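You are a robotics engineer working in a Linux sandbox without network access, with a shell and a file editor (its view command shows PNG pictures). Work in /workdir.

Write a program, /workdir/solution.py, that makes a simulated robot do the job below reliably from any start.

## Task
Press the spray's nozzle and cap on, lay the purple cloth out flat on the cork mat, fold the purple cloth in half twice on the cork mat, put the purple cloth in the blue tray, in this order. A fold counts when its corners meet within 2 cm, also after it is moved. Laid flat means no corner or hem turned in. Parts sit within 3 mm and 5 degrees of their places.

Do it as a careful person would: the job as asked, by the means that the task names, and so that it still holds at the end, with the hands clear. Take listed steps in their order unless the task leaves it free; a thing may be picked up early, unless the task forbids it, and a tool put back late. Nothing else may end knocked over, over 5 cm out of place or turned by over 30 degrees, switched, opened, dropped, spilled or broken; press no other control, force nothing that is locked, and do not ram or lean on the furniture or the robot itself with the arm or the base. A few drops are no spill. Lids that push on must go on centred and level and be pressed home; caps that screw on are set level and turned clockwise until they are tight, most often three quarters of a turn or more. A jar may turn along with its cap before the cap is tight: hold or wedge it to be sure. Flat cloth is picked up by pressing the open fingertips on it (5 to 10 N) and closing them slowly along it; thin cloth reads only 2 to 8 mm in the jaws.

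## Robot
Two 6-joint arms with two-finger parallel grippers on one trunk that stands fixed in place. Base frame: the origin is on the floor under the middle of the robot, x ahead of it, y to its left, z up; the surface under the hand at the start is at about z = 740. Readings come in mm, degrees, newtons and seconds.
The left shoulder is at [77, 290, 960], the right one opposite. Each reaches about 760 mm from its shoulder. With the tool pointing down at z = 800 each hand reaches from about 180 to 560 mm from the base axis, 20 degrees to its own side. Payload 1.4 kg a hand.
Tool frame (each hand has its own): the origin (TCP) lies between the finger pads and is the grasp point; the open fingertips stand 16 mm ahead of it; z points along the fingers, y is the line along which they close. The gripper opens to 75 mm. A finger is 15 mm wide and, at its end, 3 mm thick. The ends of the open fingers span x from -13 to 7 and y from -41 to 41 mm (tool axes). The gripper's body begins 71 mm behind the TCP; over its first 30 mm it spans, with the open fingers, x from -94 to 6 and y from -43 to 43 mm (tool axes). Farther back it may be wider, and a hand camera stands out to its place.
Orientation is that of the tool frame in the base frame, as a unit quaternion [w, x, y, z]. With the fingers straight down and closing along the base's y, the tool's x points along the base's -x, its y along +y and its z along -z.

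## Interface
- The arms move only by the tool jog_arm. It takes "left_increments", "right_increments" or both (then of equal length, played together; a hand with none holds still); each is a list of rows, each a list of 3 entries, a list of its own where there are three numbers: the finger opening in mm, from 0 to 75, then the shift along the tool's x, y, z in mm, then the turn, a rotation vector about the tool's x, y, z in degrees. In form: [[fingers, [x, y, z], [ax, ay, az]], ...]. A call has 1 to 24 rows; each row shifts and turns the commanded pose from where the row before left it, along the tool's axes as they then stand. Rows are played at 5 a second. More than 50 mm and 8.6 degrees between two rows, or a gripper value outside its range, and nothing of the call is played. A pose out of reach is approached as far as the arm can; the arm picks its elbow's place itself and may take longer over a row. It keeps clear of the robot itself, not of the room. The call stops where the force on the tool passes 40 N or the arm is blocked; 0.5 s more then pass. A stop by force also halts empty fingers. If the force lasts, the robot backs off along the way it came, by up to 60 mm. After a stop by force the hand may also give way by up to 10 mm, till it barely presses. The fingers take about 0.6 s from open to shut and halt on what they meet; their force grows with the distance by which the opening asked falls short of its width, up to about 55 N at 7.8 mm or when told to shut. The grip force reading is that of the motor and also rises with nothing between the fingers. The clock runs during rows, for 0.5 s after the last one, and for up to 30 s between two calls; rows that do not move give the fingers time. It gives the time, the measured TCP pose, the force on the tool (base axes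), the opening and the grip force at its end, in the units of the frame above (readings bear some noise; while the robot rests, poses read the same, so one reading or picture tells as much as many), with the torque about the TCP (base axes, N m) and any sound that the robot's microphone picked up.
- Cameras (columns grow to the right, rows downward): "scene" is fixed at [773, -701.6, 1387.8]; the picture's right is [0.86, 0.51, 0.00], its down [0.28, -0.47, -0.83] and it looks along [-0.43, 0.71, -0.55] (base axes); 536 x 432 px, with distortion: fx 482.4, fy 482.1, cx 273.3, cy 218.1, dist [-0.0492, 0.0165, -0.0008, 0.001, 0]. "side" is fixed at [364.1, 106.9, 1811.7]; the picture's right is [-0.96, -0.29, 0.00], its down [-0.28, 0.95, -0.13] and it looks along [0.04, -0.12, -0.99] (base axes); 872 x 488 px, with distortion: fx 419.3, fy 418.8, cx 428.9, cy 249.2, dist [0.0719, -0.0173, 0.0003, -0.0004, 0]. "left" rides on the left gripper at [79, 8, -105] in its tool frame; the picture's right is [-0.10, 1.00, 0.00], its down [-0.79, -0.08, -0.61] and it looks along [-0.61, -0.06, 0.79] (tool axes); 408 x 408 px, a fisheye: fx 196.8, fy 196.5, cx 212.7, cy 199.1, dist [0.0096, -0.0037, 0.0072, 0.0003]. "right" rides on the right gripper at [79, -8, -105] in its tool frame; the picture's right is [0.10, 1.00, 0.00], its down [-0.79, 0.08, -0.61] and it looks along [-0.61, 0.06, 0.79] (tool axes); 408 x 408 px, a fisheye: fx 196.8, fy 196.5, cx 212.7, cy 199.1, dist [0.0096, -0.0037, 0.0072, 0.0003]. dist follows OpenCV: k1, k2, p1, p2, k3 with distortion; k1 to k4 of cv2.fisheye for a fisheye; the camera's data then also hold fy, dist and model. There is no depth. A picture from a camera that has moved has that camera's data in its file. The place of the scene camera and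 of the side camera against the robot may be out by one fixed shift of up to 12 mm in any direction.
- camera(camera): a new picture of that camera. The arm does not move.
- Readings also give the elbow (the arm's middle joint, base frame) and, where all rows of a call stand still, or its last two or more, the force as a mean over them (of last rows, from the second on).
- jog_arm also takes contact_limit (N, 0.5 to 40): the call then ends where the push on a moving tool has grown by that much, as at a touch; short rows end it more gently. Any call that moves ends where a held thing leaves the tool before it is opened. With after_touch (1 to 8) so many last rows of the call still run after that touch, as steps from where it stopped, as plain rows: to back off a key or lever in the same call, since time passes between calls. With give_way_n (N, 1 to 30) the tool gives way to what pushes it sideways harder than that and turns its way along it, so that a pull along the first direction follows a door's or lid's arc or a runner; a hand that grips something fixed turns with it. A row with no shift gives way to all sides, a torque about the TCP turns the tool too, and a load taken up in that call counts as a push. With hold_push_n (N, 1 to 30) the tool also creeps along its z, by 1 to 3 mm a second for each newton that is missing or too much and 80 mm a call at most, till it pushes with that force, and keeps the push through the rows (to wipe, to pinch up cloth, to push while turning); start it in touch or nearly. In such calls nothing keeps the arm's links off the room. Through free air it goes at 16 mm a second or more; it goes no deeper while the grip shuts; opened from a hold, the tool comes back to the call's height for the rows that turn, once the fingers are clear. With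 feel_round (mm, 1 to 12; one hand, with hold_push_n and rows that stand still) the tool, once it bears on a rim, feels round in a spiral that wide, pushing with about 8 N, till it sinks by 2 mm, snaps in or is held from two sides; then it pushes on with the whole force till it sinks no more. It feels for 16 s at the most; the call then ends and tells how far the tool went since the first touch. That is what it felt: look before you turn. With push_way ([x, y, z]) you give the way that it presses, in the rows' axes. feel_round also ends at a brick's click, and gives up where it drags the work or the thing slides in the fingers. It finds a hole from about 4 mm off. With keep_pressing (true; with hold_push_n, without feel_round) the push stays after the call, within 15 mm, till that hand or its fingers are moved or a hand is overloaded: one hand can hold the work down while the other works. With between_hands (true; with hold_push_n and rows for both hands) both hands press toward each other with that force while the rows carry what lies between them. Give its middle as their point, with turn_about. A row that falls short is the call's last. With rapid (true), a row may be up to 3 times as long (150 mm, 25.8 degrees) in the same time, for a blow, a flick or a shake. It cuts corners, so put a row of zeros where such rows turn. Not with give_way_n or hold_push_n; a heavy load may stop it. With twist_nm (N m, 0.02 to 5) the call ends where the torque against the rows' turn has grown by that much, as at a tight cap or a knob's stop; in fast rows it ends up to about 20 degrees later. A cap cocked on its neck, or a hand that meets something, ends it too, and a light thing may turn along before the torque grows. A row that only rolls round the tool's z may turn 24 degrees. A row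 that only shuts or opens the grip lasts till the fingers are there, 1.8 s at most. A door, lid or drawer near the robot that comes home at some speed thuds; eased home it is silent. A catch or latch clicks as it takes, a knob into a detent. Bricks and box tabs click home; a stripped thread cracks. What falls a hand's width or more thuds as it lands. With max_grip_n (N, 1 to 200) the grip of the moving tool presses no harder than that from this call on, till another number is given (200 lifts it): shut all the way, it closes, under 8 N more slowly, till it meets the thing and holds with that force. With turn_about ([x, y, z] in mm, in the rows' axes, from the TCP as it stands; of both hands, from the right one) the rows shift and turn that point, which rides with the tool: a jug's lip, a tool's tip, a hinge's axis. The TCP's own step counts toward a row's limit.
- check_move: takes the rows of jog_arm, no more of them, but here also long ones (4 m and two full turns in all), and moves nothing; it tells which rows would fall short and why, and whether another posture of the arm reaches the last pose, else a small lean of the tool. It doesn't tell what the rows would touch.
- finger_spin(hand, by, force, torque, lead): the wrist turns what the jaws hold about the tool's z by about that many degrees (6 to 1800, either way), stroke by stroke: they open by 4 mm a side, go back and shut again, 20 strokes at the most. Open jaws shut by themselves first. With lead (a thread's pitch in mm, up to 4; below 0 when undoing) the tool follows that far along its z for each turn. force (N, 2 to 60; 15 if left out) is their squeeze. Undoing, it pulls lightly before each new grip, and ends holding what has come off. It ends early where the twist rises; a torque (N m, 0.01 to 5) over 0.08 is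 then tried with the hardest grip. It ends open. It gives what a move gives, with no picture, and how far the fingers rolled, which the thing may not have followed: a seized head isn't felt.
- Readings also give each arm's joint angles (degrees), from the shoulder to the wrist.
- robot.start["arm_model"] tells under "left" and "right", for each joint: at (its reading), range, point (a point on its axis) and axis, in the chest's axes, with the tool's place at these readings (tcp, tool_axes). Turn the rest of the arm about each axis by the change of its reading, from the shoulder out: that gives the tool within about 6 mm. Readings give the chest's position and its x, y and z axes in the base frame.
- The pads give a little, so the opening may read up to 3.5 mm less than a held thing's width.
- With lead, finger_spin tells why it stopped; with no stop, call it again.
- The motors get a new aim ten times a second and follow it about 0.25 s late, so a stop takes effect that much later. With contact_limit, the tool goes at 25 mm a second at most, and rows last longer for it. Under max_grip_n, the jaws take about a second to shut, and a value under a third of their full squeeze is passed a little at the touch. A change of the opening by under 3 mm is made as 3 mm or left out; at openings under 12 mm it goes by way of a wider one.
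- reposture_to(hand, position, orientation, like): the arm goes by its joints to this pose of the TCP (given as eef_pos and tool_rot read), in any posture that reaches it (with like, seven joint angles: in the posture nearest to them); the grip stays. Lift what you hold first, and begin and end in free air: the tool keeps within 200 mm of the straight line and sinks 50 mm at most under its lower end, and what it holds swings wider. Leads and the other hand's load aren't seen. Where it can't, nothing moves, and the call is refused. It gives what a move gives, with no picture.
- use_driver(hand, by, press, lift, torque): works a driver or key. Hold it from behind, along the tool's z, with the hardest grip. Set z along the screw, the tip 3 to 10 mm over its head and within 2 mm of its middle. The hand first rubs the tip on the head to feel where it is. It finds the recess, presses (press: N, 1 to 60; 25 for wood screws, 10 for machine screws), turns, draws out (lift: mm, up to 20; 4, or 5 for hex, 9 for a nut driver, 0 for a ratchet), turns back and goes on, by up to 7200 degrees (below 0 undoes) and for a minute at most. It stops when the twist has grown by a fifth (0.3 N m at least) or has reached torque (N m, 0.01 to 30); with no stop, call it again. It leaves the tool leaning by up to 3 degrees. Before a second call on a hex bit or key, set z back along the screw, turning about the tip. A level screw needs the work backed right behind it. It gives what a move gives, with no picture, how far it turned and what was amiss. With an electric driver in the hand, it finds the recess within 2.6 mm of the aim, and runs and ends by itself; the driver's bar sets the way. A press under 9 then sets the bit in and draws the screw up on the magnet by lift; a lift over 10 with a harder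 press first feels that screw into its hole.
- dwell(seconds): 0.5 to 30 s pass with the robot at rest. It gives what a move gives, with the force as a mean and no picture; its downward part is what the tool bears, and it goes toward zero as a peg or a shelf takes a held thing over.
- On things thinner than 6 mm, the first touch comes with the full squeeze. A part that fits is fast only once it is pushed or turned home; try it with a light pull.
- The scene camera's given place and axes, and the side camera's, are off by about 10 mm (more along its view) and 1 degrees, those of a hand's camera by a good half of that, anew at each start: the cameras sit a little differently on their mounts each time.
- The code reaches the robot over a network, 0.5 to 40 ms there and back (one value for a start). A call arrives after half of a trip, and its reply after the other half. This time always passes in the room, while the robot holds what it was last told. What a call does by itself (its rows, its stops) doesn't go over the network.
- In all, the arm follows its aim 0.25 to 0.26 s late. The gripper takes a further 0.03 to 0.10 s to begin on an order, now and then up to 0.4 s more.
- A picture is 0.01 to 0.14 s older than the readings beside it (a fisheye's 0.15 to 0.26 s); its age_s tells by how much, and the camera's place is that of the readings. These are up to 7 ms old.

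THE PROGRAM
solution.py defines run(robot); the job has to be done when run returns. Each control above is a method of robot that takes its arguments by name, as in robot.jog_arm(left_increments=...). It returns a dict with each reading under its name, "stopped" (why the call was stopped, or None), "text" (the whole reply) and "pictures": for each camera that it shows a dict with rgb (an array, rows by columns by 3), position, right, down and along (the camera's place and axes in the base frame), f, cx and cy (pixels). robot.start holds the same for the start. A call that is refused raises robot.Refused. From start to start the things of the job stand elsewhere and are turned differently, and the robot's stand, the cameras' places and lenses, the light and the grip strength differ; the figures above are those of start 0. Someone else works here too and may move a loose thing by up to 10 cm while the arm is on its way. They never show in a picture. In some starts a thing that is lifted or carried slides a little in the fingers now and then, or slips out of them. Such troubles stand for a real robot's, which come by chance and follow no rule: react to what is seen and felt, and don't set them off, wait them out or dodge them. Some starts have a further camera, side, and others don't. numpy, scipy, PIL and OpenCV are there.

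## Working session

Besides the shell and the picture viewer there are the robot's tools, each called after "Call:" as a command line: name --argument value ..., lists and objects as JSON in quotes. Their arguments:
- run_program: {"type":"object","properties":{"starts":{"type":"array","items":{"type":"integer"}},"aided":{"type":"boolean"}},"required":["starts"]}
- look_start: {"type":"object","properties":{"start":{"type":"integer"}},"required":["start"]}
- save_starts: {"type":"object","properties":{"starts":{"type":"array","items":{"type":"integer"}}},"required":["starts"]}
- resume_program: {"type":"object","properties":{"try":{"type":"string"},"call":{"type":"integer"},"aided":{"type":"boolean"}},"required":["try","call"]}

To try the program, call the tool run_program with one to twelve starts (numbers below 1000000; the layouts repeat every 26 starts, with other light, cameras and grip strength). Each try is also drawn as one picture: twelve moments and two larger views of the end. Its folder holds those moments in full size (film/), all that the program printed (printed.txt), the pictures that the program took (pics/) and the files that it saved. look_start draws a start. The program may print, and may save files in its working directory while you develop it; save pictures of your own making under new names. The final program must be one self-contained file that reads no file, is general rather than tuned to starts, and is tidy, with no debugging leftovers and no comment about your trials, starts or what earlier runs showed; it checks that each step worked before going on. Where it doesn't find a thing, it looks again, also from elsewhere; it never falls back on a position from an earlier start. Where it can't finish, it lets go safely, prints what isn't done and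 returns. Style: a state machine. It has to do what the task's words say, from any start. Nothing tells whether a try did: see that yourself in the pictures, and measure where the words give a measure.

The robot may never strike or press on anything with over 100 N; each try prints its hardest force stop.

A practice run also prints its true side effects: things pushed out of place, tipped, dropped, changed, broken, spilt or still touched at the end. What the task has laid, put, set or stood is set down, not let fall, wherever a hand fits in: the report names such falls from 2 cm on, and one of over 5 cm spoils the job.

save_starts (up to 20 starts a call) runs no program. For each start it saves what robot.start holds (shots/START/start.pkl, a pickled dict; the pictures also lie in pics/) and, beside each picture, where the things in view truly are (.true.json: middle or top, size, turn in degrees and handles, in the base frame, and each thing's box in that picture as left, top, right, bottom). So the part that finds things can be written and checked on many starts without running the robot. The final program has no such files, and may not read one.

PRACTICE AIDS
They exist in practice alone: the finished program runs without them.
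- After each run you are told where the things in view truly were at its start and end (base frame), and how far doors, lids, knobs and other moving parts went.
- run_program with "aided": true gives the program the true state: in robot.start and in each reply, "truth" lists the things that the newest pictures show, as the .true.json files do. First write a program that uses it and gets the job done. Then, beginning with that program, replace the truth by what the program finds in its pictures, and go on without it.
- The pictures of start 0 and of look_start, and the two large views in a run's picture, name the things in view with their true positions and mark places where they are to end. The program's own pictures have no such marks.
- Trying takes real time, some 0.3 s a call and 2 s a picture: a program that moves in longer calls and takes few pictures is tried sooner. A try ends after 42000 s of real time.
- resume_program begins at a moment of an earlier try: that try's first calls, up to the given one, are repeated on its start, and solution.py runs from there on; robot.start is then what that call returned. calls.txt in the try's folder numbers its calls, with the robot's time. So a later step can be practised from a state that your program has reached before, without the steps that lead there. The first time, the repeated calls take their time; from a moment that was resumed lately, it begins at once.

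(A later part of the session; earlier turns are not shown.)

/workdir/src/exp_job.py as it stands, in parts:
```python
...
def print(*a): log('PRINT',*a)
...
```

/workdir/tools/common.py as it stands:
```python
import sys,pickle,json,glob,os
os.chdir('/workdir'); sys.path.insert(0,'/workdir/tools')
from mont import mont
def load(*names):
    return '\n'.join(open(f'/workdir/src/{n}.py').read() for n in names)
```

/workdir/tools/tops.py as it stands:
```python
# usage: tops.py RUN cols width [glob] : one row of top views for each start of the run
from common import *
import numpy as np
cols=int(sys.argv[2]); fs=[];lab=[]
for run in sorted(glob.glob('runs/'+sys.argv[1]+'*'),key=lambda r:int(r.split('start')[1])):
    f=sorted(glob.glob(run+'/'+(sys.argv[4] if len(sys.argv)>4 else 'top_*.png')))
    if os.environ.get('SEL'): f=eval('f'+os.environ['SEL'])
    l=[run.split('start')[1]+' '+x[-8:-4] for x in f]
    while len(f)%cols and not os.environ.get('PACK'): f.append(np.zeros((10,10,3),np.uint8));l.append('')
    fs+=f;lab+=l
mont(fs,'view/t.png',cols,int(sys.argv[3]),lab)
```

```bash
cd /workdir && cat src/arm.py src/plan.py src/clothsee.py src/exp_base.py src/exp_job.py
```

```text
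# ---------------------------------------------------------------- arms

class Failed(Exception):
    """A step did not work; the message says what was seen or felt."""


class GiveUp(Exception):
    """The job cannot be finished; the message says why."""


def path(start, end, step=30.0, turn=7.0):
    """Evenly spaced poses on the straight way from one pose to another, without the first."""
    spin = to_rotvec(start[1].T @ end[1])
    count = int(np.ceil(max(1.0, norm(end[0] - start[0]) / step, norm(spin) / turn)))
    return [(start[0] + (end[0] - start[0]) * k / count, start[1] @ from_rotvec(spin * k / count))
            for k in range(1, count + 1)]


class Arm:
    """One arm. Its point and axes are the true pose of the tool, as far as the model knows it."""

    LINK_GIVE = vec(0.04, 0.04, 0.05, 0.5, 0.7, 0.7)
    MOTOR_GIVE = vec(0.15, 0.125, 0.125, 1.8, 2.2, 2.5)

    def __init__(self, rig, side, start):
        self.rig, self.side = rig, side
        self.kin = Kinematics(start["arm_model"][side], start["chest position"])
        self.read(start)
        camera = View(start["pictures"][side])
        point, axes = self.aim = self.kin.forward(self.q)
        self.model = TrueArm(self.kin, (axes.T @ (camera.origin - point), axes.T @ camera.axes))
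        self.grip = min(self.width, OPEN)
        self.held, self.unloaded = None, []

    def read(self, reply):
        angles = np.delete(np.array(reply[self.side + "_joint angles"], float), 2)
        self.q = self.kin.inverse(np.array(reply[self.side + "_eef_pos"], float), self.kin.forward(angles)[1])
        if np.abs(self.q - angles).max() > 1.0:
            self.q = angles
        self.width = reply[self.side + "_grip_width"]
        self.force = np.array(reply.get(self.side + "_mean force") or reply[self.side + "_ft_force"], float)

    @property
    def pose(self):
        return self.model.tool(self.q)

    @property
    def point(self):
        return self.pose[0]

    @property
    def axes(self):
        return self.pose[1]

    @property
    def aimed(self):
        """The true pose that the motors are told to hold."""
        return self.model.tool(self.kin.inverse(*self.aim))

    def resync(self, lost, exact=False):
        """Keep the notion of the commanded pose near the measured one: stops and limits change it."""
        point, axes = self.kin.forward(self.q)
        miss, turn = point - self.aim[0], to_rotvec(self.aim[1].T @ axes)
        share = 1.0 if lost else 0.0 if exact else 1.0 if norm(miss) > 20.0 or norm(turn) > 6.0 else 0.15
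        self.aim = self.aim[0] + share * miss, self.aim[1] @ from_rotvec(share * turn)

    def margin(self, point, axes):
        return self.kin.margin(self.model.joints(point, axes))

    def rows(self, poses, grips):
        """Rows that take the commanded pose through true poses, and the commanded pose after each."""
        rows, aims = [], [self.aim]
        for pose, grip in zip(poses, grips):
            point, axes = aims[-1]
            goal = aims[-1] if pose is None else self.kin.forward(self.model.joints(*pose))
            shift, turn = axes.T @ (goal[0] - point), to_rotvec(axes.T @ goal[1])
            shift, turn = shift / max(1.0, norm(shift) / 49.0), turn / max(1.0, norm(turn) / 8.5)
            rows.append([float(np.clip(grip, 0.0, OPEN)), shift.tolist(), turn.tolist()])
            aims.append((point + axes @ shift, axes @ from_rotvec(turn)))
        return rows, aims[1:]

    def play(self, poses, grips=None, **options):
        return self.rig.play({self: poses}, None if grips is None else {self: grips}, **options)

    def move(self, point, axes=None, step=30.0, grip=None, **options):
        start = self.aimed
        poses = path(start, (np.asarray(point, float), start[1] if axes is None else axes), step)
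        return self.play(poses, None if grip is None else [grip] * len(poses), **options)

    def shift(self, by, **options):
        return self.move(self.aimed[0] + by, **options)

    def sink(self, goal, axes, most=3.0, step=2.5, onward=False):
        """Go straight down to a point in short steps, or till the push passes most (N), gives way or something snaps.

        Under a push the soft joints would swing the tool aside, so the command leads against that.
        It starts in free air unless it goes onward from a touch. Returns the push, the height and whether it snapped."""
        self.unloaded = self.unloaded if onward else []
        point, push, peak, snapped = self.point, 3.0 * onward, 0.0, False
        for _ in range(70):
            give = vec(0.0, 0.0, -np.clip(point[2] - goal[2], 0.5, step), 0.0, 0.0, 0.0)
            if push:
                give = self.kin.deflection(self.q, self.LINK_GIVE + self.MOTOR_GIVE)
                give *= -min(3.0, 4.0 / give[2])
            lean = to_rotvec(axes @ self.axes.T) - self.kin.deflection(self.q, self.LINK_GIVE)[3:] * push
            lean *= 0.25 * (norm(lean) > 1.5)
            aside = at_height(goal - point, 0.0) * (0.8 if push else 0.45)
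            aimed = self.aimed
            stopped = self.play([(aimed[0] + give[:3] + aside, from_rotvec(give[3:] + lean) @ aimed[1]), None, None], exact=True)
            recent = self.unloaded[-8:] or [self.force[2]]
            push = self.force[2] - np.median(recent)
            if push < np.clip(np.ptp(recent) + 1.5, 3.0, 6.0):
                self.unloaded.append(self.force[2])
                push = 0.0
            point = self.point + self.kin.deflection(self.q, self.LINK_GIVE)[:3] * push
            peak, snapped = max(peak, push), "snap" in str(self.rig.reply.get("heard"))
            log('      sink', round(push, 1), point - goal, self.force, snapped)
            if snapped or stopped or push > most or peak > max(push + 6.0, 9.0) or point[2] < goal[2] + 0.4:
                break
            if push and norm((point - goal)[:2]) > 7.0:
                break
        return push, point[2], snapped

    def fingers(self, opening, rows=1, **options):
        openings = np.linspace(min(self.width, OPEN), opening, rows + 1)[1:]
        return self.play([None] * rows, openings, **options)

    def glimpse(self):
        """The hand camera's view, placed by the arm's model alone: best for seeing things against the hand."""
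        self.play([None] * 2)
        view = View(self.rig.picture(self.side))
        view.origin, view.axes = self.model.camera(self.q)
        return view

    def look(self):
        """The hand camera's view, placed by the mat. A view from a new posture also refines the model."""
        view = self.glimpse()
        if all(np.abs(pose[0] - self.q).max() > 5.0 for pose in self.model.poses):
            self.model.learn(view, self.q, self.width, self.rig.mat)
        view.origin, view.axes = self.model.camera(self.q)
        self.rig.mat.locate(view, (0.25, 1.5))
        return view


class Rig:
    """The robot: both arms and the fixed cameras."""

    def __init__(self, robot):
        self.robot = robot
        self.left, self.right = self.arms = [Arm(self, side, robot.start) for side in ("left", "right")]
        self.fixed = {name: None for name in ("scene", "side") if name in robot.start["pictures"]}
        self.mat = self.tray = None
        self.posts = {}

    def picture(self, name):
        return self.robot.camera(camera=name)["pictures"][name]

    def look(self, name):
        """A fixed camera's view, placed by the mat the first time that it shows the mat well."""
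        view = View(self.picture(name))
        if self.fixed[name] is not None:
            view.origin, view.axes = self.fixed[name]
        elif self.mat.locate(view, (1.0, 15.0)) is not None:
            self.fixed[name] = view.origin, view.axes
        view.placed = self.fixed[name] is not None
        return view

    def play(self, poses, grips=None, exact=False, **options):
        """Play poses (None: stay) and openings for one arm or both. Returns why it stopped, if it did."""
        grips = grips or {}
        count = max(len(p) for p in poses.values())
        plans = {}
        for arm, way in poses.items():
            openings = list(grips.get(arm, [arm.grip]))
            plans[arm] = arm.rows(list(way) + [None] * (count - len(way)), openings + openings[-1:] * count)
        for first in range(0, count, 24):
            rows = {arm.side + "_increments": plan[0][first:first + 24] for arm, plan in plans.items()}
            self.reply = self.robot.jog_arm(**rows, **options)
            for arm in self.arms:
                arm.read(self.reply)
            for arm, (played, aims) in plans.items():
                last = min(first + 24, count) - 1
                arm.grip, arm.aim = played[last][0], aims[last]
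                arm.resync(bool(self.reply["stopped"]) or "hold_push_n" in options, exact)
            if self.reply["stopped"]:
                return self.reply["stopped"]
        return None


# ---------------------------------------------------------------- choosing postures

PAD = vec(2.0, 0.0, 16.0)
HAND_BALLS = np.array([[-14, 20, -25, 14], [-40, 22, -55, 20], [-76, 34, -90, 22], [-20, 34, -90, 22],
                       [-26, 72, -118, 18], [-66, 58, -118, 18]], float)
HAND_BALLS = np.vstack([HAND_BALLS, HAND_BALLS * [1, -1, 1, 1],
                        [[-44, 0, -150, 48], [-52, 0, -200, 64], [40, 0, -135, 14], [80, 0, -104, 22]]])
BALL_RADII = np.concatenate([HAND_BALLS[:, 3], [40.0, 36.0, 36.0, 36.0, 50.0, 62.0]])
CHEST_X, CHEST_TOP = 165.0, 960.0
# Room round the mat that is not the job's (low and high corner): wall, parts board, repair stand, leaflet.
KEEP_OUT = np.array([[[-900, 480, 0], [900, 900, 2000]], [[-85, -500, 0], [135, -328, 757]],
                     [[-85, -900, 0], [135, -500, 782]], [[162, -900, 0], [360, -353, 1005]]], float)
YAWS, TILTS = (grid.ravel() for grid in np.meshgrid(np.arange(-180.0, 180.0, 7.5), np.arange(-20.0, 76.0, 5.0)))
POSTURES = tool_axes(YAWS, TILTS)
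EASINGS = np.array([from_rotvec([x, y, 0.0]) @ rot(2, z) for x in range(-70, 71, 10) for y in range(-70, 71, 10)
                    for z in (-90, -65, -45, -30, -15, 0, 15, 30, 45, 65, 90) if np.hypot(x, y) < 75.0])


def angle_between(a, b):
    return np.degrees(np.arccos(np.clip(((a * b).sum((-1, -2)) - 1.0) / 2.0, -1.0, 1.0)))


def lowest_tip(axes):
    """How far the fingertips reach below the TCP."""
    return -axes[..., 2, 2] * 16.0 + np.maximum(-axes[..., 2, 0] * 7.0, axes[..., 2, 0] * 13.0)


def tip_pose(tip, axes, pad=PAD):
    """The pose that puts a spot of the pads over a point and the fingertips' lowest corner at its height."""
    point = tip - axes @ pad
    point[..., 2] = tip[..., 2] + lowest_tip(axes)
    return point, axes


def tip_of(pose):
    return at_height(pose[0] + pose[1] @ PAD, pose[0][2] - lowest_tip(pose[1]))


def balls(arm, point, axes):
    """Centres of balls that cover the hand and the forearm."""
    _, elbow, wrist, hand = arm.kin.chain(arm.kin.inverse(point, axes))[:4]
    links = [elbow + (wrist - elbow) * share for share in (0.0, 0.25, 0.5, 0.75, 1.0)] + [(wrist + hand) / 2]
    return np.concatenate([point[..., None, :] + HAND_BALLS[:, :3] @ np.swapaxes(axes, -1, -2), np.stack(links, -2)], -2)


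def gap(first, second):
    """The least distance between two sets of balls."""
    squares = (first ** 2).sum(-1)[..., None] + (second ** 2).sum(-1)[..., None, :] - 2.0 * first @ np.swapaxes(second, -1, -2)
    return (np.sqrt(np.abs(squares)) - BALL_RADII[:, None] - BALL_RADII).min((-1, -2))


def headroom(centres, rig, posts=None):
    """The least distance of balls from the bench, the chest, the room kept out of, the tray's rim and upright posts."""
    x, y, z = np.moveaxis(centres, -1, 0)
    chest = np.hypot(np.maximum(x - CHEST_X, 0.0), np.maximum(z - CHEST_TOP, 0.0))
    room = np.minimum(z - TABLE_Z, chest)
    local = np.concatenate([rig.mat.local(centres), z[..., None]], -1)
    for low, high in KEEP_OUT:
        room = np.minimum(room, norm(np.maximum(np.maximum(low - local, local - high), 0.0)))
    if rig.tray is not None:
        beside = np.abs(np.abs(rig.tray.local(centres)).max(-1) - Tray.HALF)
        room = np.minimum(room, np.hypot(np.maximum(beside - 3.0, 0.0), np.maximum(z - Tray.RIM, 0.0)))
    for place, radius, top in (rig.posts if posts is None else posts).values():
        beside = np.maximum(norm(centres[..., :2] - place[:2]) - radius, 0.0)
        room = np.minimum(room, np.hypot(beside, np.maximum(z - top, 0.0)))
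    return (room - BALL_RADII).min(-1)


def strain(arm, point, axes, lifts=(0.0,), spare=3.0, posts=None):
    """A cost for what poses lack of reach and room, also when lifted; 1000 or more if they cannot be taken."""
    cost = 0.0
    for lift in lifts:
        margin = arm.margin(point + UP * lift, axes)
        room = headroom(balls(arm, point + UP * lift, axes), arm.rig, posts)
        cost = cost + 1000.0 * (margin < spare) + 4.0 * np.maximum(8.0 - margin, 0.0)
        cost = cost + 1000.0 * (room < 2.0) + 2.0 * np.maximum(12.0 - room, 0.0)
    return cost


def best_postures(tips, options, costs, lifts=(0.0,)):
    """The cheapest of each arm's options for its fingertips' spot that keep the arms apart, and the cost of them all."""
    arms = list(tips)
    costs = [costs[arm] + strain(arm, *tip_pose(tips[arm], options[arm]), lifts) for arm in arms]
    order = [np.argsort(cost)[:150] for cost in costs]
    if len(arms) == 1:
        return {arms[0]: options[arms[0]][order[0][0]]}, costs[0].min()
    first, second = (balls(arm, *tip_pose(tips[arm], options[arm][best])) for arm, best in zip(arms, order))
    apart = gap(first[:, None], second[None])
    total = costs[0][order[0]][:, None] + costs[1][order[1]] + 1000.0 * (apart < 30.0) + 4.0 * np.maximum(60.0 - apart, 0.0)
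    picks = np.unravel_index(total.argmin(), total.shape)
    return {arm: options[arm][best[pick]] for arm, best, pick in zip(arms, order, picks)}, total.min()


def home(arm):
    """A pose at the arm's own side, clear of the work."""
    return vec(300.0, 290.0 * arm.kin.sign, 1030.0), tool_axes(0.0, 5.0)


def joint_ways(ends, step=35.0):
    """Poses for each arm between two sets of joint angles, in equal numbers of rows, kept from dipping to the bench."""
    for count in range(1, 200):
        ways = {arm: arm.model.tool(a + (b - a) * np.linspace(0, 1, count + 1)[:, None]) for arm, (a, b) in ends.items()}
        if all(norm(np.diff(points, axis=0)).max() < step and angle_between(axes[1:], axes[:-1]).max() < 7.5
               for points, axes in ways.values()):
            break
    for points, _ in ways.values():
        points[:, 2] = np.maximum(points[:, 2], min(points[0, 2], points[-1, 2], MAT_Z + 110.0))
    return ways


def glide(rig, goals, grips=None):
    """Move hands through free air by their joints, by the shortest route that keeps them clear."""
    now = {arm: arm.kin.inverse(*arm.aim) for arm in rig.arms}
    end = {arm: arm.model.joints(*goals[arm]) if arm in goals else now[arm] for arm in rig.arms}
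< truncated lines 305-312 >
...r a, b in zip(route, route[1:])
                if any(a[arm] is not b[arm] for arm in a)]
        if not legs:
            return None
        ways = {arm: [np.concatenate([leg[arm][k][1:] for leg in legs]) for k in (0, 1)] for arm in rig.arms}
        covers = [balls(arm, *ways[arm]) for arm in rig.arms]
        room = np.min([gap(*covers) - 35.0] + [headroom(cover, rig) for arm, cover in zip(rig.arms, covers) if arm in goals], 0)
        lack = min(15.0, room[0], room[-1]) - 1.0 - room.min()
        if best is None or lack < best[0]:
            best = lack, ways
        if lack <= 0.0:
            break
    if best[0] > 15.0:
        raise Failed("there is no clear way for the arms")
    return rig.play({arm: list(zip(*best[1][arm])) for arm in goals}, grips)


def plan_carry(starts, ways, wishes, step=22.0):
    """Poses that lead fingertips along ways together, each hand as near as it can be to the axes wished for, and their cost."""
    last, poses, worst = starts, {arm: [] for arm in ways}, 0.0
    for k in range(len(next(iter(ways.values())))):
        tips = {arm: way[k] for arm, way in ways.items()}
        options = {arm: EASINGS @ wishes[arm][k] for arm in ways}
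        costs = {arm: angle_between(EASINGS, np.eye(3)) + angle_between(options[arm], last[arm][1]) ** 2 / 60.0 for arm in ways}
        postures, cost = best_postures(tips, options, costs)
        goals, worst = {arm: tip_pose(tips[arm], postures[arm]) for arm in ways}, max(worst, cost)
        count = max(len(path(last[arm], goals[arm], step)) for arm in ways)
        for arm in ways:
            start, spin = tip_of(last[arm]), to_rotvec(last[arm][1].T @ postures[arm])
            poses[arm] += [tip_pose(start + (tips[arm] - start) * share, last[arm][1] @ from_rotvec(spin * share))
                           for share in np.arange(1, count + 1) / count]
        last = goals
    return poses, worst


# ---------------------------------------------------------------- seeing the cloth

SIDE = 297.0


def purple(image):
    """How purple each pixel is, from 0 to 1."""
    red, green, blue = np.moveaxis(image, -1, 0)
    return np.clip((np.minimum(red, blue) - green) / (red + green + blue + 0.08) / 0.07, 0.0, 1.0)


def bare(image):
    """How surely each pixel shows the bench, the mat or the tray, from 0 to 1."""
    return (1.0 - purple(image)) * ((image.max(-1) > 0.55) | (image[..., 0] > 1.5 * image[..., 2] + 0.05))


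class TopMap:
    """A plan of the bench at 1 mm a cell; rows run along x and columns along y."""

    def __init__(self, low, high):
        self.low = np.asarray(low, float)[:2]
        x, y = np.meshgrid(np.arange(low[0], high[0]), np.arange(low[1], high[1]), indexing="ij")
        self.xy = np.stack([x, y], -1)

    def of(self, view, image, z):
        return view.sample(image, np.dstack([self.xy, np.full(self.xy.shape[:2], z)]))


def cloth_map(views, plan, z=MAT_Z + 2.0):
    """Cells that some view shows purple and none shows as bare bench, mat or tray."""
    cloth, ground = (np.max([plan.of(view, kind(view.image), z) for view in views], axis=0) for kind in (purple, bare))
    return (cloth > 0.5) & (ground < 0.5)


class Outline:
    """The cloth's outline on the bench, as points 1 mm apart, with its convex corners."""

    def __init__(self, mask, plan, views):
        self.mask, self.plan, self.views = mask, plan, views
        contour = max(cv2.findContours(mask.astype(np.uint8), cv2.RETR_EXTERNAL, cv2.CHAIN_APPROX_NONE)[0], key=len)
        points = ndimage.gaussian_filter1d(contour[:, 0, ::-1] + plan.low, 1.5, axis=0, mode="wrap")
        points = np.vstack([points, points[:1]])
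        length = np.concatenate([[0.0], np.cumsum(norm(np.diff(points, axis=0)))])
        steps = np.arange(0.0, length[-1], 1.0)
        self.points = np.column_stack([np.interp(steps, length, column) for column in points.T] + [0 * steps + MAT_Z])
        self.area = cv2.contourArea(contour) / SIDE ** 2
        self.centre = at_height(plan.xy[mask].mean(0), MAT_Z)
        if self.turning(20).sum() < 0:
            self.points = self.points[::-1]
        turning = self.turning(22)
        peaks = (turning == ndimage.maximum_filter1d(turning, 41, mode="wrap")) & (turning > 28.0)
        self.corners = [Corner(self, index) for index in np.flatnonzero(peaks)]

    def turning(self, reach):
        ahead = np.roll(self.points, -reach, 0) - self.points
        return wrap(heading(ahead) - heading(np.roll(ahead, reach, 0)))

    def stretch(self, first, last):
        return self.points[np.arange(first, last) % len(self.points)]


class Corner:
    """A convex corner of the outline: its point, its inner angle and the direction into the cloth."""

    def __init__(self, outline, index):
        self.index = index
        self.point = outline.points[index]
        back, ahead = outline.stretch(index - 40, index - 8)[::-1], outline.stretch(index + 8, index + 40)
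        self.sides = [unit(side[16:].mean(0) - side[:16].mean(0)) for side in (back, ahead)]
        self.angle = np.degrees(np.arccos(np.clip(self.sides[0] @ self.sides[1], -1.0, 1.0)))
        self.inward = unit(unit(back.mean(0) - self.point) + unit(ahead.mean(0) - self.point))


class Quad:
    """Four straight lines fitted to an outline. The corners run anticlockwise."""

    def __init__(self, outline):
        points = outline.points
        box = np.pad(cv2.boxPoints(cv2.minAreaRect(points[:, :2].astype(np.float32))), [(0, 0), (0, 1)], constant_values=MAT_Z)
        corners = box[np.argsort(heading(box - box.mean(0)))].astype(float)
        for _ in range(4):
            ways = np.roll(corners, -1, 0) - corners
            share = ((points[:, None] - corners) * ways).sum(-1) / norm(ways) ** 2
            off = np.cross(points[:, None] - corners, unit(ways))[..., 2]
            lines = []
            for k in range(4):
                near = (np.abs(off).argmin(1) == k) & (np.abs(share[:, k] - 0.5) < 0.42)
                slope, shift = np.polyfit(share[near, k], off[near, k], 1) if near.sum() > 20 else (0.0, 0.0)
                out = np.cross(unit(ways[k]), UP)
                lines.append((corners[k] + shift * out, ways[k] + slope * out))
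            corners = np.array([p + u * np.cross(q - p, v)[2] / np.cross(u, v)[2] for (p, u), (q, v) in zip(lines[-1:] + lines, lines)])
        self.corners, self.centre = corners, corners.mean(0)
        self.ways = np.roll(corners, -1, 0) - corners
        self.sides = norm(self.ways)
        self.gaps = norm(points[:, None] - corners).min(0)
        self.wobble = np.abs(off).min(1).max()


def reach_of(view, point, way, aside):
    """How far the cloth reaches from a point near its middle along a way, on lines moved aside by up to a vector."""
    steps = np.arange(85.0, 200.0, 0.5)
    points = point + steps[:, None] * way + np.linspace(0.0, 1.0, 7)[:, None, None] * aside
    red, _, blue = np.moveaxis(view.image, -1, 0)
    cork = view.sample((red - blue) / (red + blue + 0.05), points) > 0.12
    bench = view.sample(bare(view.image), points) > 0.85
    return float(np.median(steps[(cork | bench).argmax(1)]))


class Tray:
    """The blue tray: a square with a low rim."""

    HALF, FLOOR, RIM = 108.0, 744.0, 770.0

    def __init__(self, centre, yaw):
        self.centre, self.axes = at_height(centre, self.FLOOR), rot(2, yaw)

    @classmethod
    def find(cls, views, mat):
        """The tray, if the views together show all of it."""
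        plan = TopMap(mat.centre - [250.0, 100.0, 0.0], mat.centre + [480.0, 620.0, 0.0])
        mask = np.zeros(plan.xy.shape[:2], bool)
        for view in views:
            red, green, blue = np.moveaxis(view.image / (view.image.sum(-1, keepdims=True) + 0.1), -1, 0)
            shown = ((green - red > 0.05) & (blue - green > 0.06)).astype(np.float32)
            mask |= (plan.of(view, shown, cls.FLOOR) > 0.5) & (plan.of(view, shown, cls.RIM) > 0.5)
        patches = blobs(mask, 5000)
        if not patches:
            return None
        centre, sides, yaw = cv2.minAreaRect(plan.xy[patches[0]].astype(np.float32))
        log('   tray', np.array(centre) - mat.centre[:2], np.array(sides), yaw)
        return cls(centre, (yaw + 45.0) % 90.0 - 45.0) if np.abs(np.array(sides) - 2.0 * cls.HALF).max() < 22.0 else None

    def local(self, points):
        return ((points - self.centre) @ self.axes)[..., :2]
def tc(): return np.array([world(c) for c in T('cloth')['own_corners']])
def yt(A): return int(heading(-A[:,0])),int(round(np.degrees(np.arcsin(-A[2,0]))))
def spy(tag):
    if MATTRUE[0] is None or not globals().get('SPY'): return
    W[0].rig.look('scene').tag=tag; log('   spy',tag,tc().round().astype(int).tolist())
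LAST={}
import random
def LEAN():
    LAST['lean']=random.choice(globals().get('LEANS',[0.,25.])); return LAST['lean']
def before():
    if MATTRUE[0] is not None: LAST['before']=tc()
def px(plan,p): return tuple(np.int32(np.array(plan.xy.shape[:2])-1-(np.asarray(p)[:2]-plan.low))[::-1].tolist())
def save_top():
    im=LAST['im']; plan=LAST['plan']; c=LAST['c']
    u,v=px(plan,c); u=int(np.clip(u,240,im.shape[1]-240)); v=int(np.clip(v,220,im.shape[0]-220))
    out=im[v-220:v+220,u-240:u+240].copy()
    cv2.putText(out,LAST['text'],(5,432),0,.7,(0,255,255),2); cv2.imwrite(LAST['file'],out)
def mark(tips,unlike):
    for p in tips.values(): cv2.circle(LAST['im'],px(LAST['plan'],p),9,(0,255,0),2)
    LAST['text']+=f' u{unlike:.0f}'; save_top()
    if MATTRUE[0] is not None: log('   choose',round(unlike),[(int(norm(tc()-p).argmin()),int(norm(tc()-p).min())) for p in tips.values()])
def show(o,q,tag):
    plan=o.plan; view=o.views[0]
    im=np.clip(plan.of(view,view.image,745)[::-1,::-1,::-1]*190,0,255).astype(np.uint8).copy()
    for p in o.points[::4]: cv2.circle(im,px(plan,p),0,(0,255,255),-1)
    for k in o.corners: cv2.putText(im,str(int(k.angle)),px(plan,k.point-k.inward*16),0,.55,(255,255,255),1)
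    text=f'{tag} a{o.area:.2f}'
    log('   QUAD',tag,'area',round(o.area,3),'sides',q.sides,'gaps',q.gaps,'wob',round(q.wobble,1))
    if MATTRUE[0] is not None:
        C=tc(); t=T('cloth'); text+=f" o{t['lies_open']}"
        for i,p in enumerate(C):
            cv2.circle(im,px(plan,p),4,(0,0,255),-1);cv2.putText(im,f'{i}:{int(p[2]-743)}',px(plan,p+[-16,0,0]),0,.55,(0,0,255),1)
        log('   TRUE',tag,t['lies_open'],'top',t['top_z'],'sides',norm(C-np.roll(C,-1,0)).round(),'z',(C[:,2]-743).round())
        if tag=='fold1' and 'before' in LAST:
            B=LAST['before']; far=np.argsort(-B[:,0]); prs=[(i,min(far[2:],key=lambda j:abs(B[j,1]-B[i,1]))) for i in sorted(far[:2],key=lambda i:-B[i,1])]
            LAST['prs']=prs; log('   MISS1',ints(prs),[ints(C[i]-C[j]) for i,j in prs])
            text+=' m'+str([int(norm(C[i]-C[j])) for i,j in prs])
        if tag in('fold2','tray') and 'prs' in LAST:
            (a,b),(c,d)=LAST['prs']; m=int(norm(C[:,None]-C).max())
            log('   MISS2',tag,'max',m,'first',[ints(C[i]-C[j]) for i,j in LAST['prs']],'second',[ints(C[i]-C[j]) for i,j in ((c,a),(d,b))])
            text+=f' m{m}'
    LAST.update(im=im,plan=plan,text=text,c=o.centre,file=f'top_{NCALL[0]:04d}.png'); save_top()
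    for v in o.views: v.tag='survey_'+tag
    closeups(q,tag)
PAR=dict(sin=55.,sout=18.,so=8.,sstep=8.,spush=3.,sarea=.8,smax=2,smin=1,want1=0.,want2=0.,g3=0.,short=170.,long=30.,quarter=180.)
def ints(a): return str(np.round(a).astype(int).tolist()).replace(' ','')
def truehalves(arm,way):
    if MATTRUE[0] is None: return ''
    d=tc()-tip_of(arm.pose); return ints(d@way)+ints(d@np.cross(way,UP))
def rel(tag,arms,way,wish):
    if MATTRUE[0] is None or not globals().get('SPY'): return
    v=W[0].rig.look('scene'); v.tag=tag; d=tc()-at_height(np.mean([tip_of(a.pose) for a in arms],0),743)
    log('   ',tag,int(angle_between(arms[0].axes,wish)),'along',ints(d@way),'out',ints(d@np.cross(way,UP)),'z',ints(d[:,2]),'w',[a.width for a in arms])
def closeup(arm,point,yaw,tag):
    pts=at_height(point,787.)+45*np.stack([np.cos(np.radians(YAWS)),np.sin(np.radians(YAWS)),0*YAWS],-1)
    cost=np.abs(wrap(YAWS-yaw))+2*np.abs(TILTS-20)+strain(arm,pts,POSTURES,(0.,60.)); k=cost.argmin()
    if cost[k]>1000: return log('   no closeup')
    other=[a for a in arm.rig.arms if a is not arm][0]
    glide(arm.rig,{arm:(pts[k]+UP*70,POSTURES[k]),other:home(other)}); arm.move(pts[k],POSTURES[k]); v=arm.look(); v.tag='close_'+tag; arm.shift(UP*70)
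def closeups(q,tag):
    rig=W[0].rig
    if not globals().get('CLOSE'): return
    if tag=='fold1' and q.sides.min()<175:
        closeup(rig.left,q.corners[(q.corners@vec(1,1,0)).argmax()],-120,tag); closeup(rig.right,q.corners[(q.corners@vec(1,-1,0)).argmax()],120,tag)
    if tag=='fold2' and q.sides.max()<190:
        closeup(rig.right,q.corners[(q.corners@vec(1,-1,0)).argmax()],120,tag)
def next_variant():
    for i,v in enumerate(globals().get('VARIANTS',[])):
        try: os.mkdir(f'/tmp/var_{TAG}_{i}')
        except FileExistsError: continue
        PAR.update(v); log('VARIANT',v); return
def tag(v,t): v.tag=t
def tw(n): return world(T(n)['centre'])
def st(tag,*names):
    if MATTRUE[0] is None: return
    log('   ',tag,[(n,tw(n).round(1).tolist(),T(n).get('yaw'),T(n).get('tilt')) for n in names if any(n in k for k in W[0].truth)])
def misalign(arm,held,bottle):
    if MATTRUE[0] is None: return
    believed=arm.point+arm.axes@held.centre-bottle.centre; true=tw(held.name)-tw('bottle')+UP*13.5
    e=true-believed; a=unit(np.cross(arm.axes[:,1],UP))
    log('   MISALIGN ahead',round(e@a,1),'side',round(e@arm.axes[:,1],1),'z',round(e[2],1),yt(arm.axes))
def print(*a): log('PRINT',*a)
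def experiment(w,rig,extra):
    G=globals()
    if rig is None: job=Job(w); w.rig=job.rig; name='calibrate'
    else: job,name=extra
    name=(rig and G.get('FORCE')) or name
    state=getattr(job,name); next_variant()
    if not hasattr(job.rig,'tray'): job.rig.tray=None
    if rig is not None: job.recheck=job.look_at_cloth if job.rig.tray else job.locate_tray
    if not hasattr(job,'smoothed'): job.smoothed=0
    if not hasattr(job,'seen'):
        job.seen=survey(job.rig) if not job.loose and name!='look_at_cloth' else None
    now=lambda: getattr(job.rig,'reply',{'t':0})['t']
    try:
        while state and state.__name__ not in STOP and now()<G.get('TMAX',400):
            log('STATE',state.__name__,now())
            try: state=state()
            except (Failed,w.Refused) as e:
                log('FAILED',e); state=None if G.get('NOREC') else job.recover
            if state and state.__name__=='find_parts' and G.get('NOSPRAY'):
                job.loose=[]; job.rig.posts={'bottle':Bottle(tw('bottle')-UP*13.5).post}; state=job.locate_tray
            if state and state.__name__=='finish' and G.get('LOOP'): log('DONE',now()); job.visits={}; state=job.start_over('again')
            if state and state.__name__ in CHECK: checkpoint(state.__name__,(job,state.__name__))
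    except GiveUp as e: job.stand_down(e)
    log('END',now(),job.visits)
```

Call:
resume_program --try "037_start18" --call 303 --aided true

```text
start 18: the program crashed; ended at 505 s after 0 calls; force stops 0; side effects: none; picture: runs/038_start18/film.png
truly, at the start (base frame, mm): screen spray bottle middle [549.0, -191.0, 797.0], turned 0.0 degrees; black spray nozzle middle [313.0, -230.0, 748.0], turned 25.0 degrees; teal spray cap middle [471.0, -260.0, 753.0], turned 61.0 degrees; purple cloth middle [378.0, 318.0, 758.0], its own corners [[451.0, 365.0, 742.0], [455.0, 282.0, 743.0], [313.0, 261.0, 741.0], [305.0, 397.0, 741.0]], 29% lying open; cork mat top [438.0, 30.0, 743.0], turned -90.0 degrees; blue tray top [633.0, 360.0, 744.0], turned -90.0 degrees; new display middle [391.0, -356.0, 755.0], turned -90.0 degrees; cracked display middle [458.0, -507.0, 775.0], turned -90.0 degrees; blue keypad cover middle [458.0, -533.0, 777.0], turned -90.0 degrees; small parts board middle [463.0, -356.0, 746.0], turned -90.0 degrees; red scrap tray middle [463.0, -701.0, 752.0], turned -90.0 degrees
truly, at the end (base frame, mm): screen spray bottle middle [549.0, -191.0, 797.0], turned 0.0 degrees; black spray nozzle middle [313.0, -230.0, 748.0], turned 25.0 degrees; teal spray cap middle [471.0, -260.0, 753.0], turned 61.0 degrees; purple cloth middle [463.0, 21.0, 746.0], its own corners [[326.0, -132.0, 744.0], [595.0, -113.0, 754.0], [601.0, 173.0, 751.0], [320.0, 161.0, 745.0]], 94% lying open; cork mat top [438.0, 30.0, 743.0], turned -90.0 degrees; blue tray top [633.0, 360.0, 744.0], turned -90.0 degrees; small parts board middle [463.0, -356.0, 746.0], turned -90.0 degrees; new display middle [391.0, -356.0, 755.0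], turned -90.0 degrees; blue tray middle [633.0, 360.0, 755.0], turned -90.0 degrees; cracked display middle [458.0, -507.0, 775.0], turned -90.0 degrees; blue keypad cover middle [458.0, -533.0, 777.0], turned -90.0 degrees
no checkpoint []
```

Call:
resume_program --try "037_start9" --call 301 --aided true

```text
start 9: the program crashed; ended at 532 s after 0 calls; force stops 0; side effects: none; picture: runs/039_start9/film.png
truly, at the start (base frame, mm): screen spray bottle middle [411.0, -402.0, 797.0], turned 3.0 degrees; black spray nozzle middle [370.0, -285.0, 748.0], turned 41.0 degrees; teal spray cap middle [592.0, -337.0, 753.0], turned -72.0 degrees; purple cloth middle [469.0, 280.0, 760.0], its own corners [[550.0, 273.0, 742.0], [493.0, 208.0, 741.0], [391.0, 303.0, 741.0], [492.0, 371.0, 741.0]], 26% lying open; cork mat top [538.0, -70.0, 743.0], turned -90.0 degrees; blue tray top [733.0, 260.0, 744.0], turned -90.0 degrees; new display middle [491.0, -456.0, 755.0], turned -90.0 degrees; cracked display middle [558.0, -607.0, 775.0], turned -90.0 degrees; blue keypad cover middle [558.0, -633.0, 777.0], turned -90.0 degrees; small parts board middle [563.0, -456.0, 746.0], turned -90.0 degrees
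truly, at the end (base frame, mm): screen spray bottle middle [411.0, -402.0, 797.0], turned 3.0 degrees; black spray nozzle middle [370.0, -285.0, 748.0], turned 41.0 degrees; teal spray cap middle [592.0, -337.0, 753.0], turned -72.0 degrees; purple cloth middle [512.0, -33.0, 745.0], its own corners [[374.0, 112.0, 748.0], [658.0, 108.0, 753.0], [657.0, -183.0, 749.0], [374.0, -171.0, 744.0]], 97% lying open; cork mat top [538.0, -70.0, 743.0], turned -90.0 degrees; blue tray top [733.0, 260.0, 744.0], turned -90.0 degrees; new display middle [491.0, -456.0, 755.0], turned -90.0 degrees; small parts board middle [563.0, -456.0, 746.0], turned -90.0 degrees
no checkpoint []
```

```bash
cd /workdir && cat src/dev.py; grep -n "checkpoint\|CHECK" runs/037_start18/dev.txt | head; grep -n "checkpoint\|CHECK" runs/037_start9/dev.txt | head;  grep -n "checkpoint\|CHECK" runs/037_start6/dev.txt | head; ls /tmp/*.pkl /tmp/ck* ckpt 2>/dev/null | head -30
```

```text
import types,pickle,os,io,builtins,traceback
np.set_printoptions(precision=1,suppress=True,linewidth=160)
_log=open('dev.txt','w')
NCALL=[0];CALLS=[]
def log(*a):
    builtins.print(f'[{NCALL[0]}]',*[np.round(x,2) if isinstance(x,float) else x for x in a],file=_log,flush=True)
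class Wrap:
    def __init__(s,robot): s.r=robot;s.start=robot.start;s.Refused=robot.Refused;s.truth={};s.note(robot.start);s.pics=[];s.rig=None
    def note(s,r):
        for t in r.get('truth') or []:
            if 'centre' in t or t['name'] not in s.truth: s.truth[t['name']]=t
    def __getattr__(s,n):
        def f(**k):
            r=getattr(s.r,n)(**k);NCALL[0]+=1;s.note(r)
            if n!='camera': CALLS.append((NCALL[0],n,k,{a:b for a,b in r.items() if a not in('pictures','truth','text')}))
            if r.get('stopped'): log('STOP',n,r['stopped'])
            for l in r.get('text','').split('\n'):
                if l and not l.startswith(('t:','left_','right_','chest','left joints','right joints','stopped in row','stops so far','hardest press')) and n!='camera': log('TEXT',l[:300])
            return r
        return f
SHOTS=[]
_View=View
class View(_View):
    def __init__(s,p):
        super().__init__(p); s.pic=p; s.n=NCALL[0]; s.tag=''
        w=W[0]
        if w is not None:
            s.truth=dict(w.truth)
            if w.rig is not None and w.rig.mat is not None: s.arms={a.side:(a.pose,a.width,a.q,a.model.camera_mount()) for a in w.rig.arms}
        SHOTS.append(s)
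        if len(SHOTS)>12: SHOTS[-12]=types.SimpleNamespace(**{k:v for k,v in SHOTS[-12].__dict__.items() if k!='image'})
W=[None]
def dump():
    rig=W[0].rig
    pickle.dump(({a:b for a,b in W[0].start.items() if a not in('pictures','truth','text')},CALLS),open('calls.pkl','wb'))
    pickle.dump(dict(mat=(rig.mat.centre,rig.mat.axes) if rig and rig.mat else None,shots=[{k:v for k,v in s.__dict__.items() if k in('pic','n','tag','truth','arms','origin','axes','mount')} for s in SHOTS if s.tag or globals().get('ALLSHOTS')]),open('shots.pkl','wb'))
def T(name):
    return [t for n,t in W[0].truth.items() if name in n][0]
def world(p):
    m=W[0].rig.mat
    return m.centre+(np.array(p,float)-MATTRUE[0])@m.axes.T
MATTRUE=[None]
class _P(pickle.Pickler):
    def persistent_id(s,o): return 'robot' if o is W[0] else None
    def reducer_override(s,o):
        if isinstance(o,type) and globals().get(o.__name__) is o and o.__name__ in MINE: return _cls,(o.__name__,)
        return NotImplemented
def _cls(n): return globals()[n]
def _enc(o,seen):
    if o is W[0]: return ('@robot',)
    if isinstance(o,type): return ('@cls',o.__name__)
    if type(o).__name__ in MINE:
        if id(o) in seen: return ('@ref',id(o))
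        seen.add(id(o)); return ('@obj',type(o).__name__,id(o),_enc({k:v for k,v in o.__dict__.items() if k not in('reply','pic','truth','seen','arms0','recheck')},seen))
    if isinstance(o,dict): return ('@dict',[(_enc(k,seen),_enc(v,seen)) for k,v in o.items()])
    if isinstance(o,list): return [_enc(v,seen) for v in o]
    if isinstance(o,tuple): return ('@tup',[_enc(v,seen) for v in o])
    return o
def _dec(o,seen):
    if isinstance(o,list): return [_dec(v,seen) for v in o]
    if isinstance(o,tuple):
        if o[0]=='@robot': return W[0]
        if o[0]=='@cls': return globals()[o[1]]
        if o[0]=='@ref': return seen[o[1]]
        if o[0]=='@tup': return tuple(_dec(v,seen) for v in o[1])
        if o[0]=='@dict': return {_dec(k,seen):_dec(v,seen) for k,v in o[1]}
        x=seen[o[2]]=object.__new__(globals()[o[1]]);x.__dict__.update(_dec(o[3],seen));return x
    return o
class _Mine:
    def __contains__(s,n): return isinstance(globals().get(n),type) and getattr(globals()[n],'__module__','')==Rig.__module__ and n!='Wrap'
MINE=_Mine()
def checkpoint(name,extra=None):
    rig=W[0].rig
    rig.left.play([None])
    W[0].truth['@last']={k:v for k,v in LAST.items() if k in('prs','before')}
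    pickle.dump((_enc((rig,extra),set()),NCALL[0],MATTRUE[0],W[0].truth),open(f'ck_{rig.reply["t"]:.1f}.pkl','wb'))
    log('CHECKPOINT',name,'t',rig.reply['t'],'call',NCALL[0])
def begin(robot):
    W[0]=w=Wrap(robot)
    if robot.start['t']>0:
        import glob
        fs=sorted(glob.glob(f'/workdir/runs/*/ck_{robot.start["t"]:.1f}.pkl'))
        for f in fs[::-1]:
            st,NCALL[0],MATTRUE[0],tr=pickle.load(open(f,'rb'))
            rig,extra=_dec(st,{})
            if norm(rig.right.kin.forward(rig.right.q)[0]-robot.start['right_eef_pos'])<1.5: break
        else: raise SystemExit('no checkpoint '+str(fs))
        w.truth={**tr,**w.truth};LAST.update(tr.get('@last',{}));w.rig=rig;[a.resync(False) for a in rig.arms];rig.reply=robot.start
        return rig,extra
    if 'cork mat' in w.truth: MATTRUE[0]=np.array(w.truth['cork mat']['top'])
    return None,None
def run(robot):
    rig,extra=begin(robot)
    try: experiment(W[0],rig,extra)
    except Exception:
        log(traceback.format_exc()); builtins.print('EXC',traceback.format_exc()[-100:])
    finally: dump()
97:[301] CHECKPOINT fold_first t 501.8 call 301
114:[348] CHECKPOINT fold_second t 564.2 call 348
92:[303] CHECKPOINT fold_first t 532.6 call 303
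109:[350] CHECKPOINT fold_second t 597.6 call 350
52:[176] CHECKPOINT fold_first t 281.5 call 176
75:[235] CHECKPOINT fold_second t 363.3 call 235
90:[287] CHECKPOINT stow_cloth t 435.5 call 287
/tmp/calls.pkl
/tmp/ck_8.3.pkl
/tmp/ck_8.3.pkl
/tmp/shots.pkl
```

Call:
resume_program --try "037_start18" --call 301 --aided true

```text
start 18: the program ran to its end; ended at 630 s after 111 calls; force stops 0; side effects: none; picture: runs/040_start18/film.png
truly, at the start (base frame, mm): screen spray bottle middle [549.0, -191.0, 797.0], turned 0.0 degrees; black spray nozzle middle [313.0, -230.0, 748.0], turned 25.0 degrees; teal spray cap middle [471.0, -260.0, 753.0], turned 61.0 degrees; purple cloth middle [378.0, 318.0, 758.0], its own corners [[451.0, 365.0, 742.0], [455.0, 282.0, 743.0], [313.0, 261.0, 741.0], [305.0, 397.0, 741.0]], 29% lying open; cork mat top [438.0, 30.0, 743.0], turned -90.0 degrees; blue tray top [633.0, 360.0, 744.0], turned -90.0 degrees; new display middle [391.0, -356.0, 755.0], turned -90.0 degrees; cracked display middle [458.0, -507.0, 775.0], turned -90.0 degrees; blue keypad cover middle [458.0, -533.0, 777.0], turned -90.0 degrees; small parts board middle [463.0, -356.0, 746.0], turned -90.0 degrees; red scrap tray middle [463.0, -701.0, 752.0], turned -90.0 degrees
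truly, at the end (base frame, mm): screen spray bottle middle [549.0, -191.0, 797.0], turned 0.0 degrees; black spray nozzle middle [313.0, -230.0, 748.0], turned 25.0 degrees; teal spray cap middle [471.0, -260.0, 753.0], turned 61.0 degrees; purple cloth middle [515.0, -2.0, 745.0], its own corners [[374.0, -158.0, 744.0], [650.0, -129.0, 750.0], [659.0, 151.0, 748.0], [382.0, 134.0, 745.0]], 89% lying open; cork mat top [438.0, 30.0, 743.0], turned -90.0 degrees; blue tray top [633.0, 360.0, 744.0], turned -90.0 degrees; new display middle [391.0, -356.0, 755.0], turned -90.0 degrees; small parts board middle [463.0, -356.0, 746.0], turned -90.0 degrees; blue tray middle [633.0, 360.0, 755.0], turned -90.0 degrees
```

Call:
resume_program --try "037_start9" --call 303 --aided true

```text
start 9: the program ran to its end; ended at 665 s after 111 calls; force stops 0; side effects: none; picture: runs/041_start9/film.png
truly, at the start (base frame, mm): screen spray bottle middle [411.0, -402.0, 797.0], turned 3.0 degrees; black spray nozzle middle [370.0, -285.0, 748.0], turned 41.0 degrees; teal spray cap middle [592.0, -337.0, 753.0], turned -72.0 degrees; purple cloth middle [469.0, 280.0, 760.0], its own corners [[550.0, 273.0, 742.0], [493.0, 208.0, 741.0], [391.0, 303.0, 741.0], [492.0, 371.0, 741.0]], 26% lying open; cork mat top [538.0, -70.0, 743.0], turned -90.0 degrees; blue tray top [733.0, 260.0, 744.0], turned -90.0 degrees; new display middle [491.0, -456.0, 755.0], turned -90.0 degrees; cracked display middle [558.0, -607.0, 775.0], turned -90.0 degrees; blue keypad cover middle [558.0, -633.0, 777.0], turned -90.0 degrees; small parts board middle [563.0, -456.0, 746.0], turned -90.0 degrees
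truly, at the end (base frame, mm): screen spray bottle middle [411.0, -402.0, 797.0], turned 3.0 degrees; black spray nozzle middle [370.0, -285.0, 748.0], turned 41.0 degrees; teal spray cap middle [592.0, -337.0, 753.0], turned -72.0 degrees; purple cloth middle [573.0, -2.0, 744.0], its own corners [[438.0, 141.0, 745.0], [719.0, 146.0, 750.0], [711.0, -136.0, 746.0], [424.0, -152.0, 744.0]], 92% lying open; cork mat top [538.0, -70.0, 743.0], turned -90.0 degrees; blue tray top [742.0, 279.0, 744.0], turned -90.0 degrees; new display middle [491.0, -456.0, 755.0], turned -90.0 degrees; small parts board middle [563.0, -456.0, 746.0], turned -90.0 degrees
```

```bash
cd /workdir && cut -c1-170 runs/040_start18/dev.txt | grep -v spy | head -50; echo; cut -c1-170 runs/041_start9/dev.txt | grep -v spy | head -50; python3 tools/tops.py 040 5 300 >/dev/null; cp view/t.png view/t1.png; python3 tools/tops.py 041 5 300 > /dev/null; python3 -c "
from PIL import Image
a=Image.open('view/t1.png');b=Image.open('view/t.png');c=Image.new('RGB',(max(a.width,b.width),a.height+b.height));c.paste(a,(0,0));c.paste(b,(0,a.height));c.save('view/t.png');print(c.size)"
```

```text
[306] STATE smooth_cloth 504.4
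[310]    hover left (-45, 20) 0.04
[312]    hover right (-44, 45) 0.02
[316]    wipe right (-46, 46) [-1.8  4.1 -0.9] [-4.6  0.3  3.5] [-1.5  0.9 11. ]
[322]    wipe left (-45, 24) [ 14.1 -10.3   0.4] [ 2.1 -1.6  7.1] [-3.   1.8  9.1]
[330]    QUAD wiped area 0.86 sides [274.1 287.9 270.5 269.4] gaps [1.2 8.1 2.3 5.3] wob 7.7
[330]    TRUE wiped 0.9 top 756.0 sides [272. 279. 276. 284.] z [ 1.  8. 10.  1.]
[334]    hover left (29, 25) 0.0
[336]    hover right (45, 10) 0.0
[340]    wipe right (45, 13) [11.6 10.7  1.3] [2.2 2.1 4.1] [-3.   0.4  7.4]
[346]    wipe left (31, 24) [ -1.4 -12.2  -1.7] [-3.3 -1.8  1.7] [-0.2 -0.2  6. ]
[354]    QUAD wiped area 0.87 sides [292.8 280.8 267.  271.2] gaps [9.3 5.2 1.3 1.8] wob 9.9
[354]    TRUE wiped 0.9 top 759.0 sides [279. 280. 269. 290.] z [ 0. 11. 10.  1.]
[354] STATE look_at_cloth 564.9
[359]    QUAD look area 0.87 sides [292.8 281.2 267.1 271.4] gaps [9.3 4.2 1.3 1.7] wob 10.0
[359]    TRUE look 0.9 top 759.0 sides [279. 280. 269. 290.] z [ 0. 11. 10.  1.]
[359] STATE smooth_cloth 567.8
[363]    hover left (-37, 10) 0.0
[365]    hover right (44, 25) 0.01
[369]    wipe right (44, 27) [ 0.8  4.2 -2.3] [-3.6 -0.8  1.5] [-0.7  0.9  9.2]
[375]    wipe left (-37, 15) [ 17.7 -15.7   0.8] [ 2.2 -2.7  2.6] [-2.2 -1.5  7.6]
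[383]    QUAD wiped area 0.87 sides [276.2 290.4 270.9 269. ] gaps [ 4.6 16.9  2.9  4.2] wob 11.5
[383]    TRUE wiped 0.92 top 753.0 sides [278. 282. 283. 280.] z [ 1.  7. 10.  1.]
[387]    hover left (7, 25) 0.0
[389]    hover right (45, 10) 0.0
[393]    wipe right (45, 14) [14.2 12.9 -0.6] [3.  2.4 3.5] [-0.7  0.4  7.4]
[399]    wipe left (9, 26) [ 3.5 -8.  -1.3] [-2.5 -0.2  3.3] [-1.2 -0.8  7.1]
[407]    QUAD wiped area 0.86 sides [283.9 278.4 266.6 276.5] gaps [5.6 5.  0.8 2.5] wob 7.0
[407]    TRUE wiped 0.89 top 757.0 sides [278. 280. 278. 292.] z [1. 7. 5. 2.]
[407] STATE look_at_cloth 627.0
[412]    QUAD look area 0.86 sides [284.  278.7 265.9 276.5] gaps [5.4 6.  1.7 2.6] wob 7.0
[412]    TRUE look 0.89 top 757.0 sides [278. 280. 278. 292.] z [1. 7. 5. 2.]
[412] END 629.9 {'finding the mat': 1, 'finding the tray': 1, 'laying the cloth flat': 11}

[308] STATE smooth_cloth 535.4
[312]    hover left (-45, 10) 0.0
[314]    hover right (-7, 35) 0.0
[318]    wipe right (-9, 36) [-0.4  9.9  0.2] [-4.6  0.8  3.9] [-0.5  0.3  7.2]
[324]    wipe left (-45, 11) [ 0.3 -1.7 -2.4] [ 0.7 -0.9 -0.2] [-3.2 -1.3  7.2]
[332]    QUAD wiped area 0.86 sides [283.4 288.3 266.  268.6] gaps [8.8 7.8 0.3 3.8] wob 8.7
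[332]    TRUE wiped 0.87 top 758.0 sides [275. 285. 279. 270.] z [ 4. 10.  7.  1.]
[336]    hover left (0, 40) 0.0
[338]    hover right (37, 10) 0.03
[342]    wipe right (37, 13) [14.1  8.3 -0.2] [2.6 3.6 3.6] [-4.8  1.3  7.2]
[348]    wipe left (1, 41) [-1.2 -8.3  0.2] [-4.2 -1.8  4.8] [0.  0.4 6.5]
[356]    QUAD wiped area 0.89 sides [283.2 288.3 279.5 272.3] gaps [3.2 0.8 4.4 0.5] wob 8.1
[356]    TRUE wiped 0.92 top 757.0 sides [285. 290. 280. 287.] z [1. 5. 8. 1.]
[356] STATE look_at_cloth 596.0
[361]    QUAD look area 0.89 sides [282.7 288.4 279.9 272.9] gaps [3.5 1.1 5.4 0.6] wob 7.0
[361]    TRUE look 0.92 top 757.0 sides [285. 290. 280. 287.] z [1. 5. 8. 1.]
[361] STATE smooth_cloth 599.1
[365]    hover left (-45, 10) 0.0
[367]    hover right (0, 50) 0.05
[371]    wipe right (-2, 53) [ 2.7  4.4 -1.2] [-3.2  1.1  2.1] [-0.5  0.2  7.9]
[377]    wipe left (-44, 11) [ 3.2 -2.4 -0.9] [ 1.3 -0.7 -0.4] [-2.5 -0.5  6.6]
[385]    QUAD wiped area 0.86 sides [274.  274.8 283.2 266.7] gaps [2.1 0.  1.4 2.2] wob 8.4
[385]    TRUE wiped 0.9 top 754.0 sides [284. 287. 278. 285.] z [1. 5. 4. 1.]
[389]    hover left (-14, 50) 0.0
[391]    hover right (37, 10) 0.0
[395]    wipe right (37, 13) [11.5  5.9  1.8] [2.4 2.6 3.2] [-2.   0.8  6.9]
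[401]    wipe left (-14, 50) [-6.  -5.1  0.5] [-4.2 -1.9  4.5] [-1.1 -0.4  7.2]
[409]    QUAD wiped area 0.88 sides [287.9 271.6 277.9 279. ] gaps [4.5 0.4 4.2 0.8] wob 7.1
[409]    TRUE wiped 0.92 top 754.0 sides [281. 282. 287. 293.] z [2. 7. 3. 1.]
[409] STATE look_at_cloth 661.5
[414]    QUAD look area 0.88 sides [288.3 271.9 278.  279.3] gaps [4.9 0.4 4.5 0.4] wob 7.2
[414]    TRUE look 0.92 top 754.0 sides [281. 282. 287. 293.] z [2. 7. 3. 1.]
[414] END 664.5 {'finding the mat': 1, 'finding the tray': 1, 'laying the cloth flat': 11}
(1500, 1200)
```

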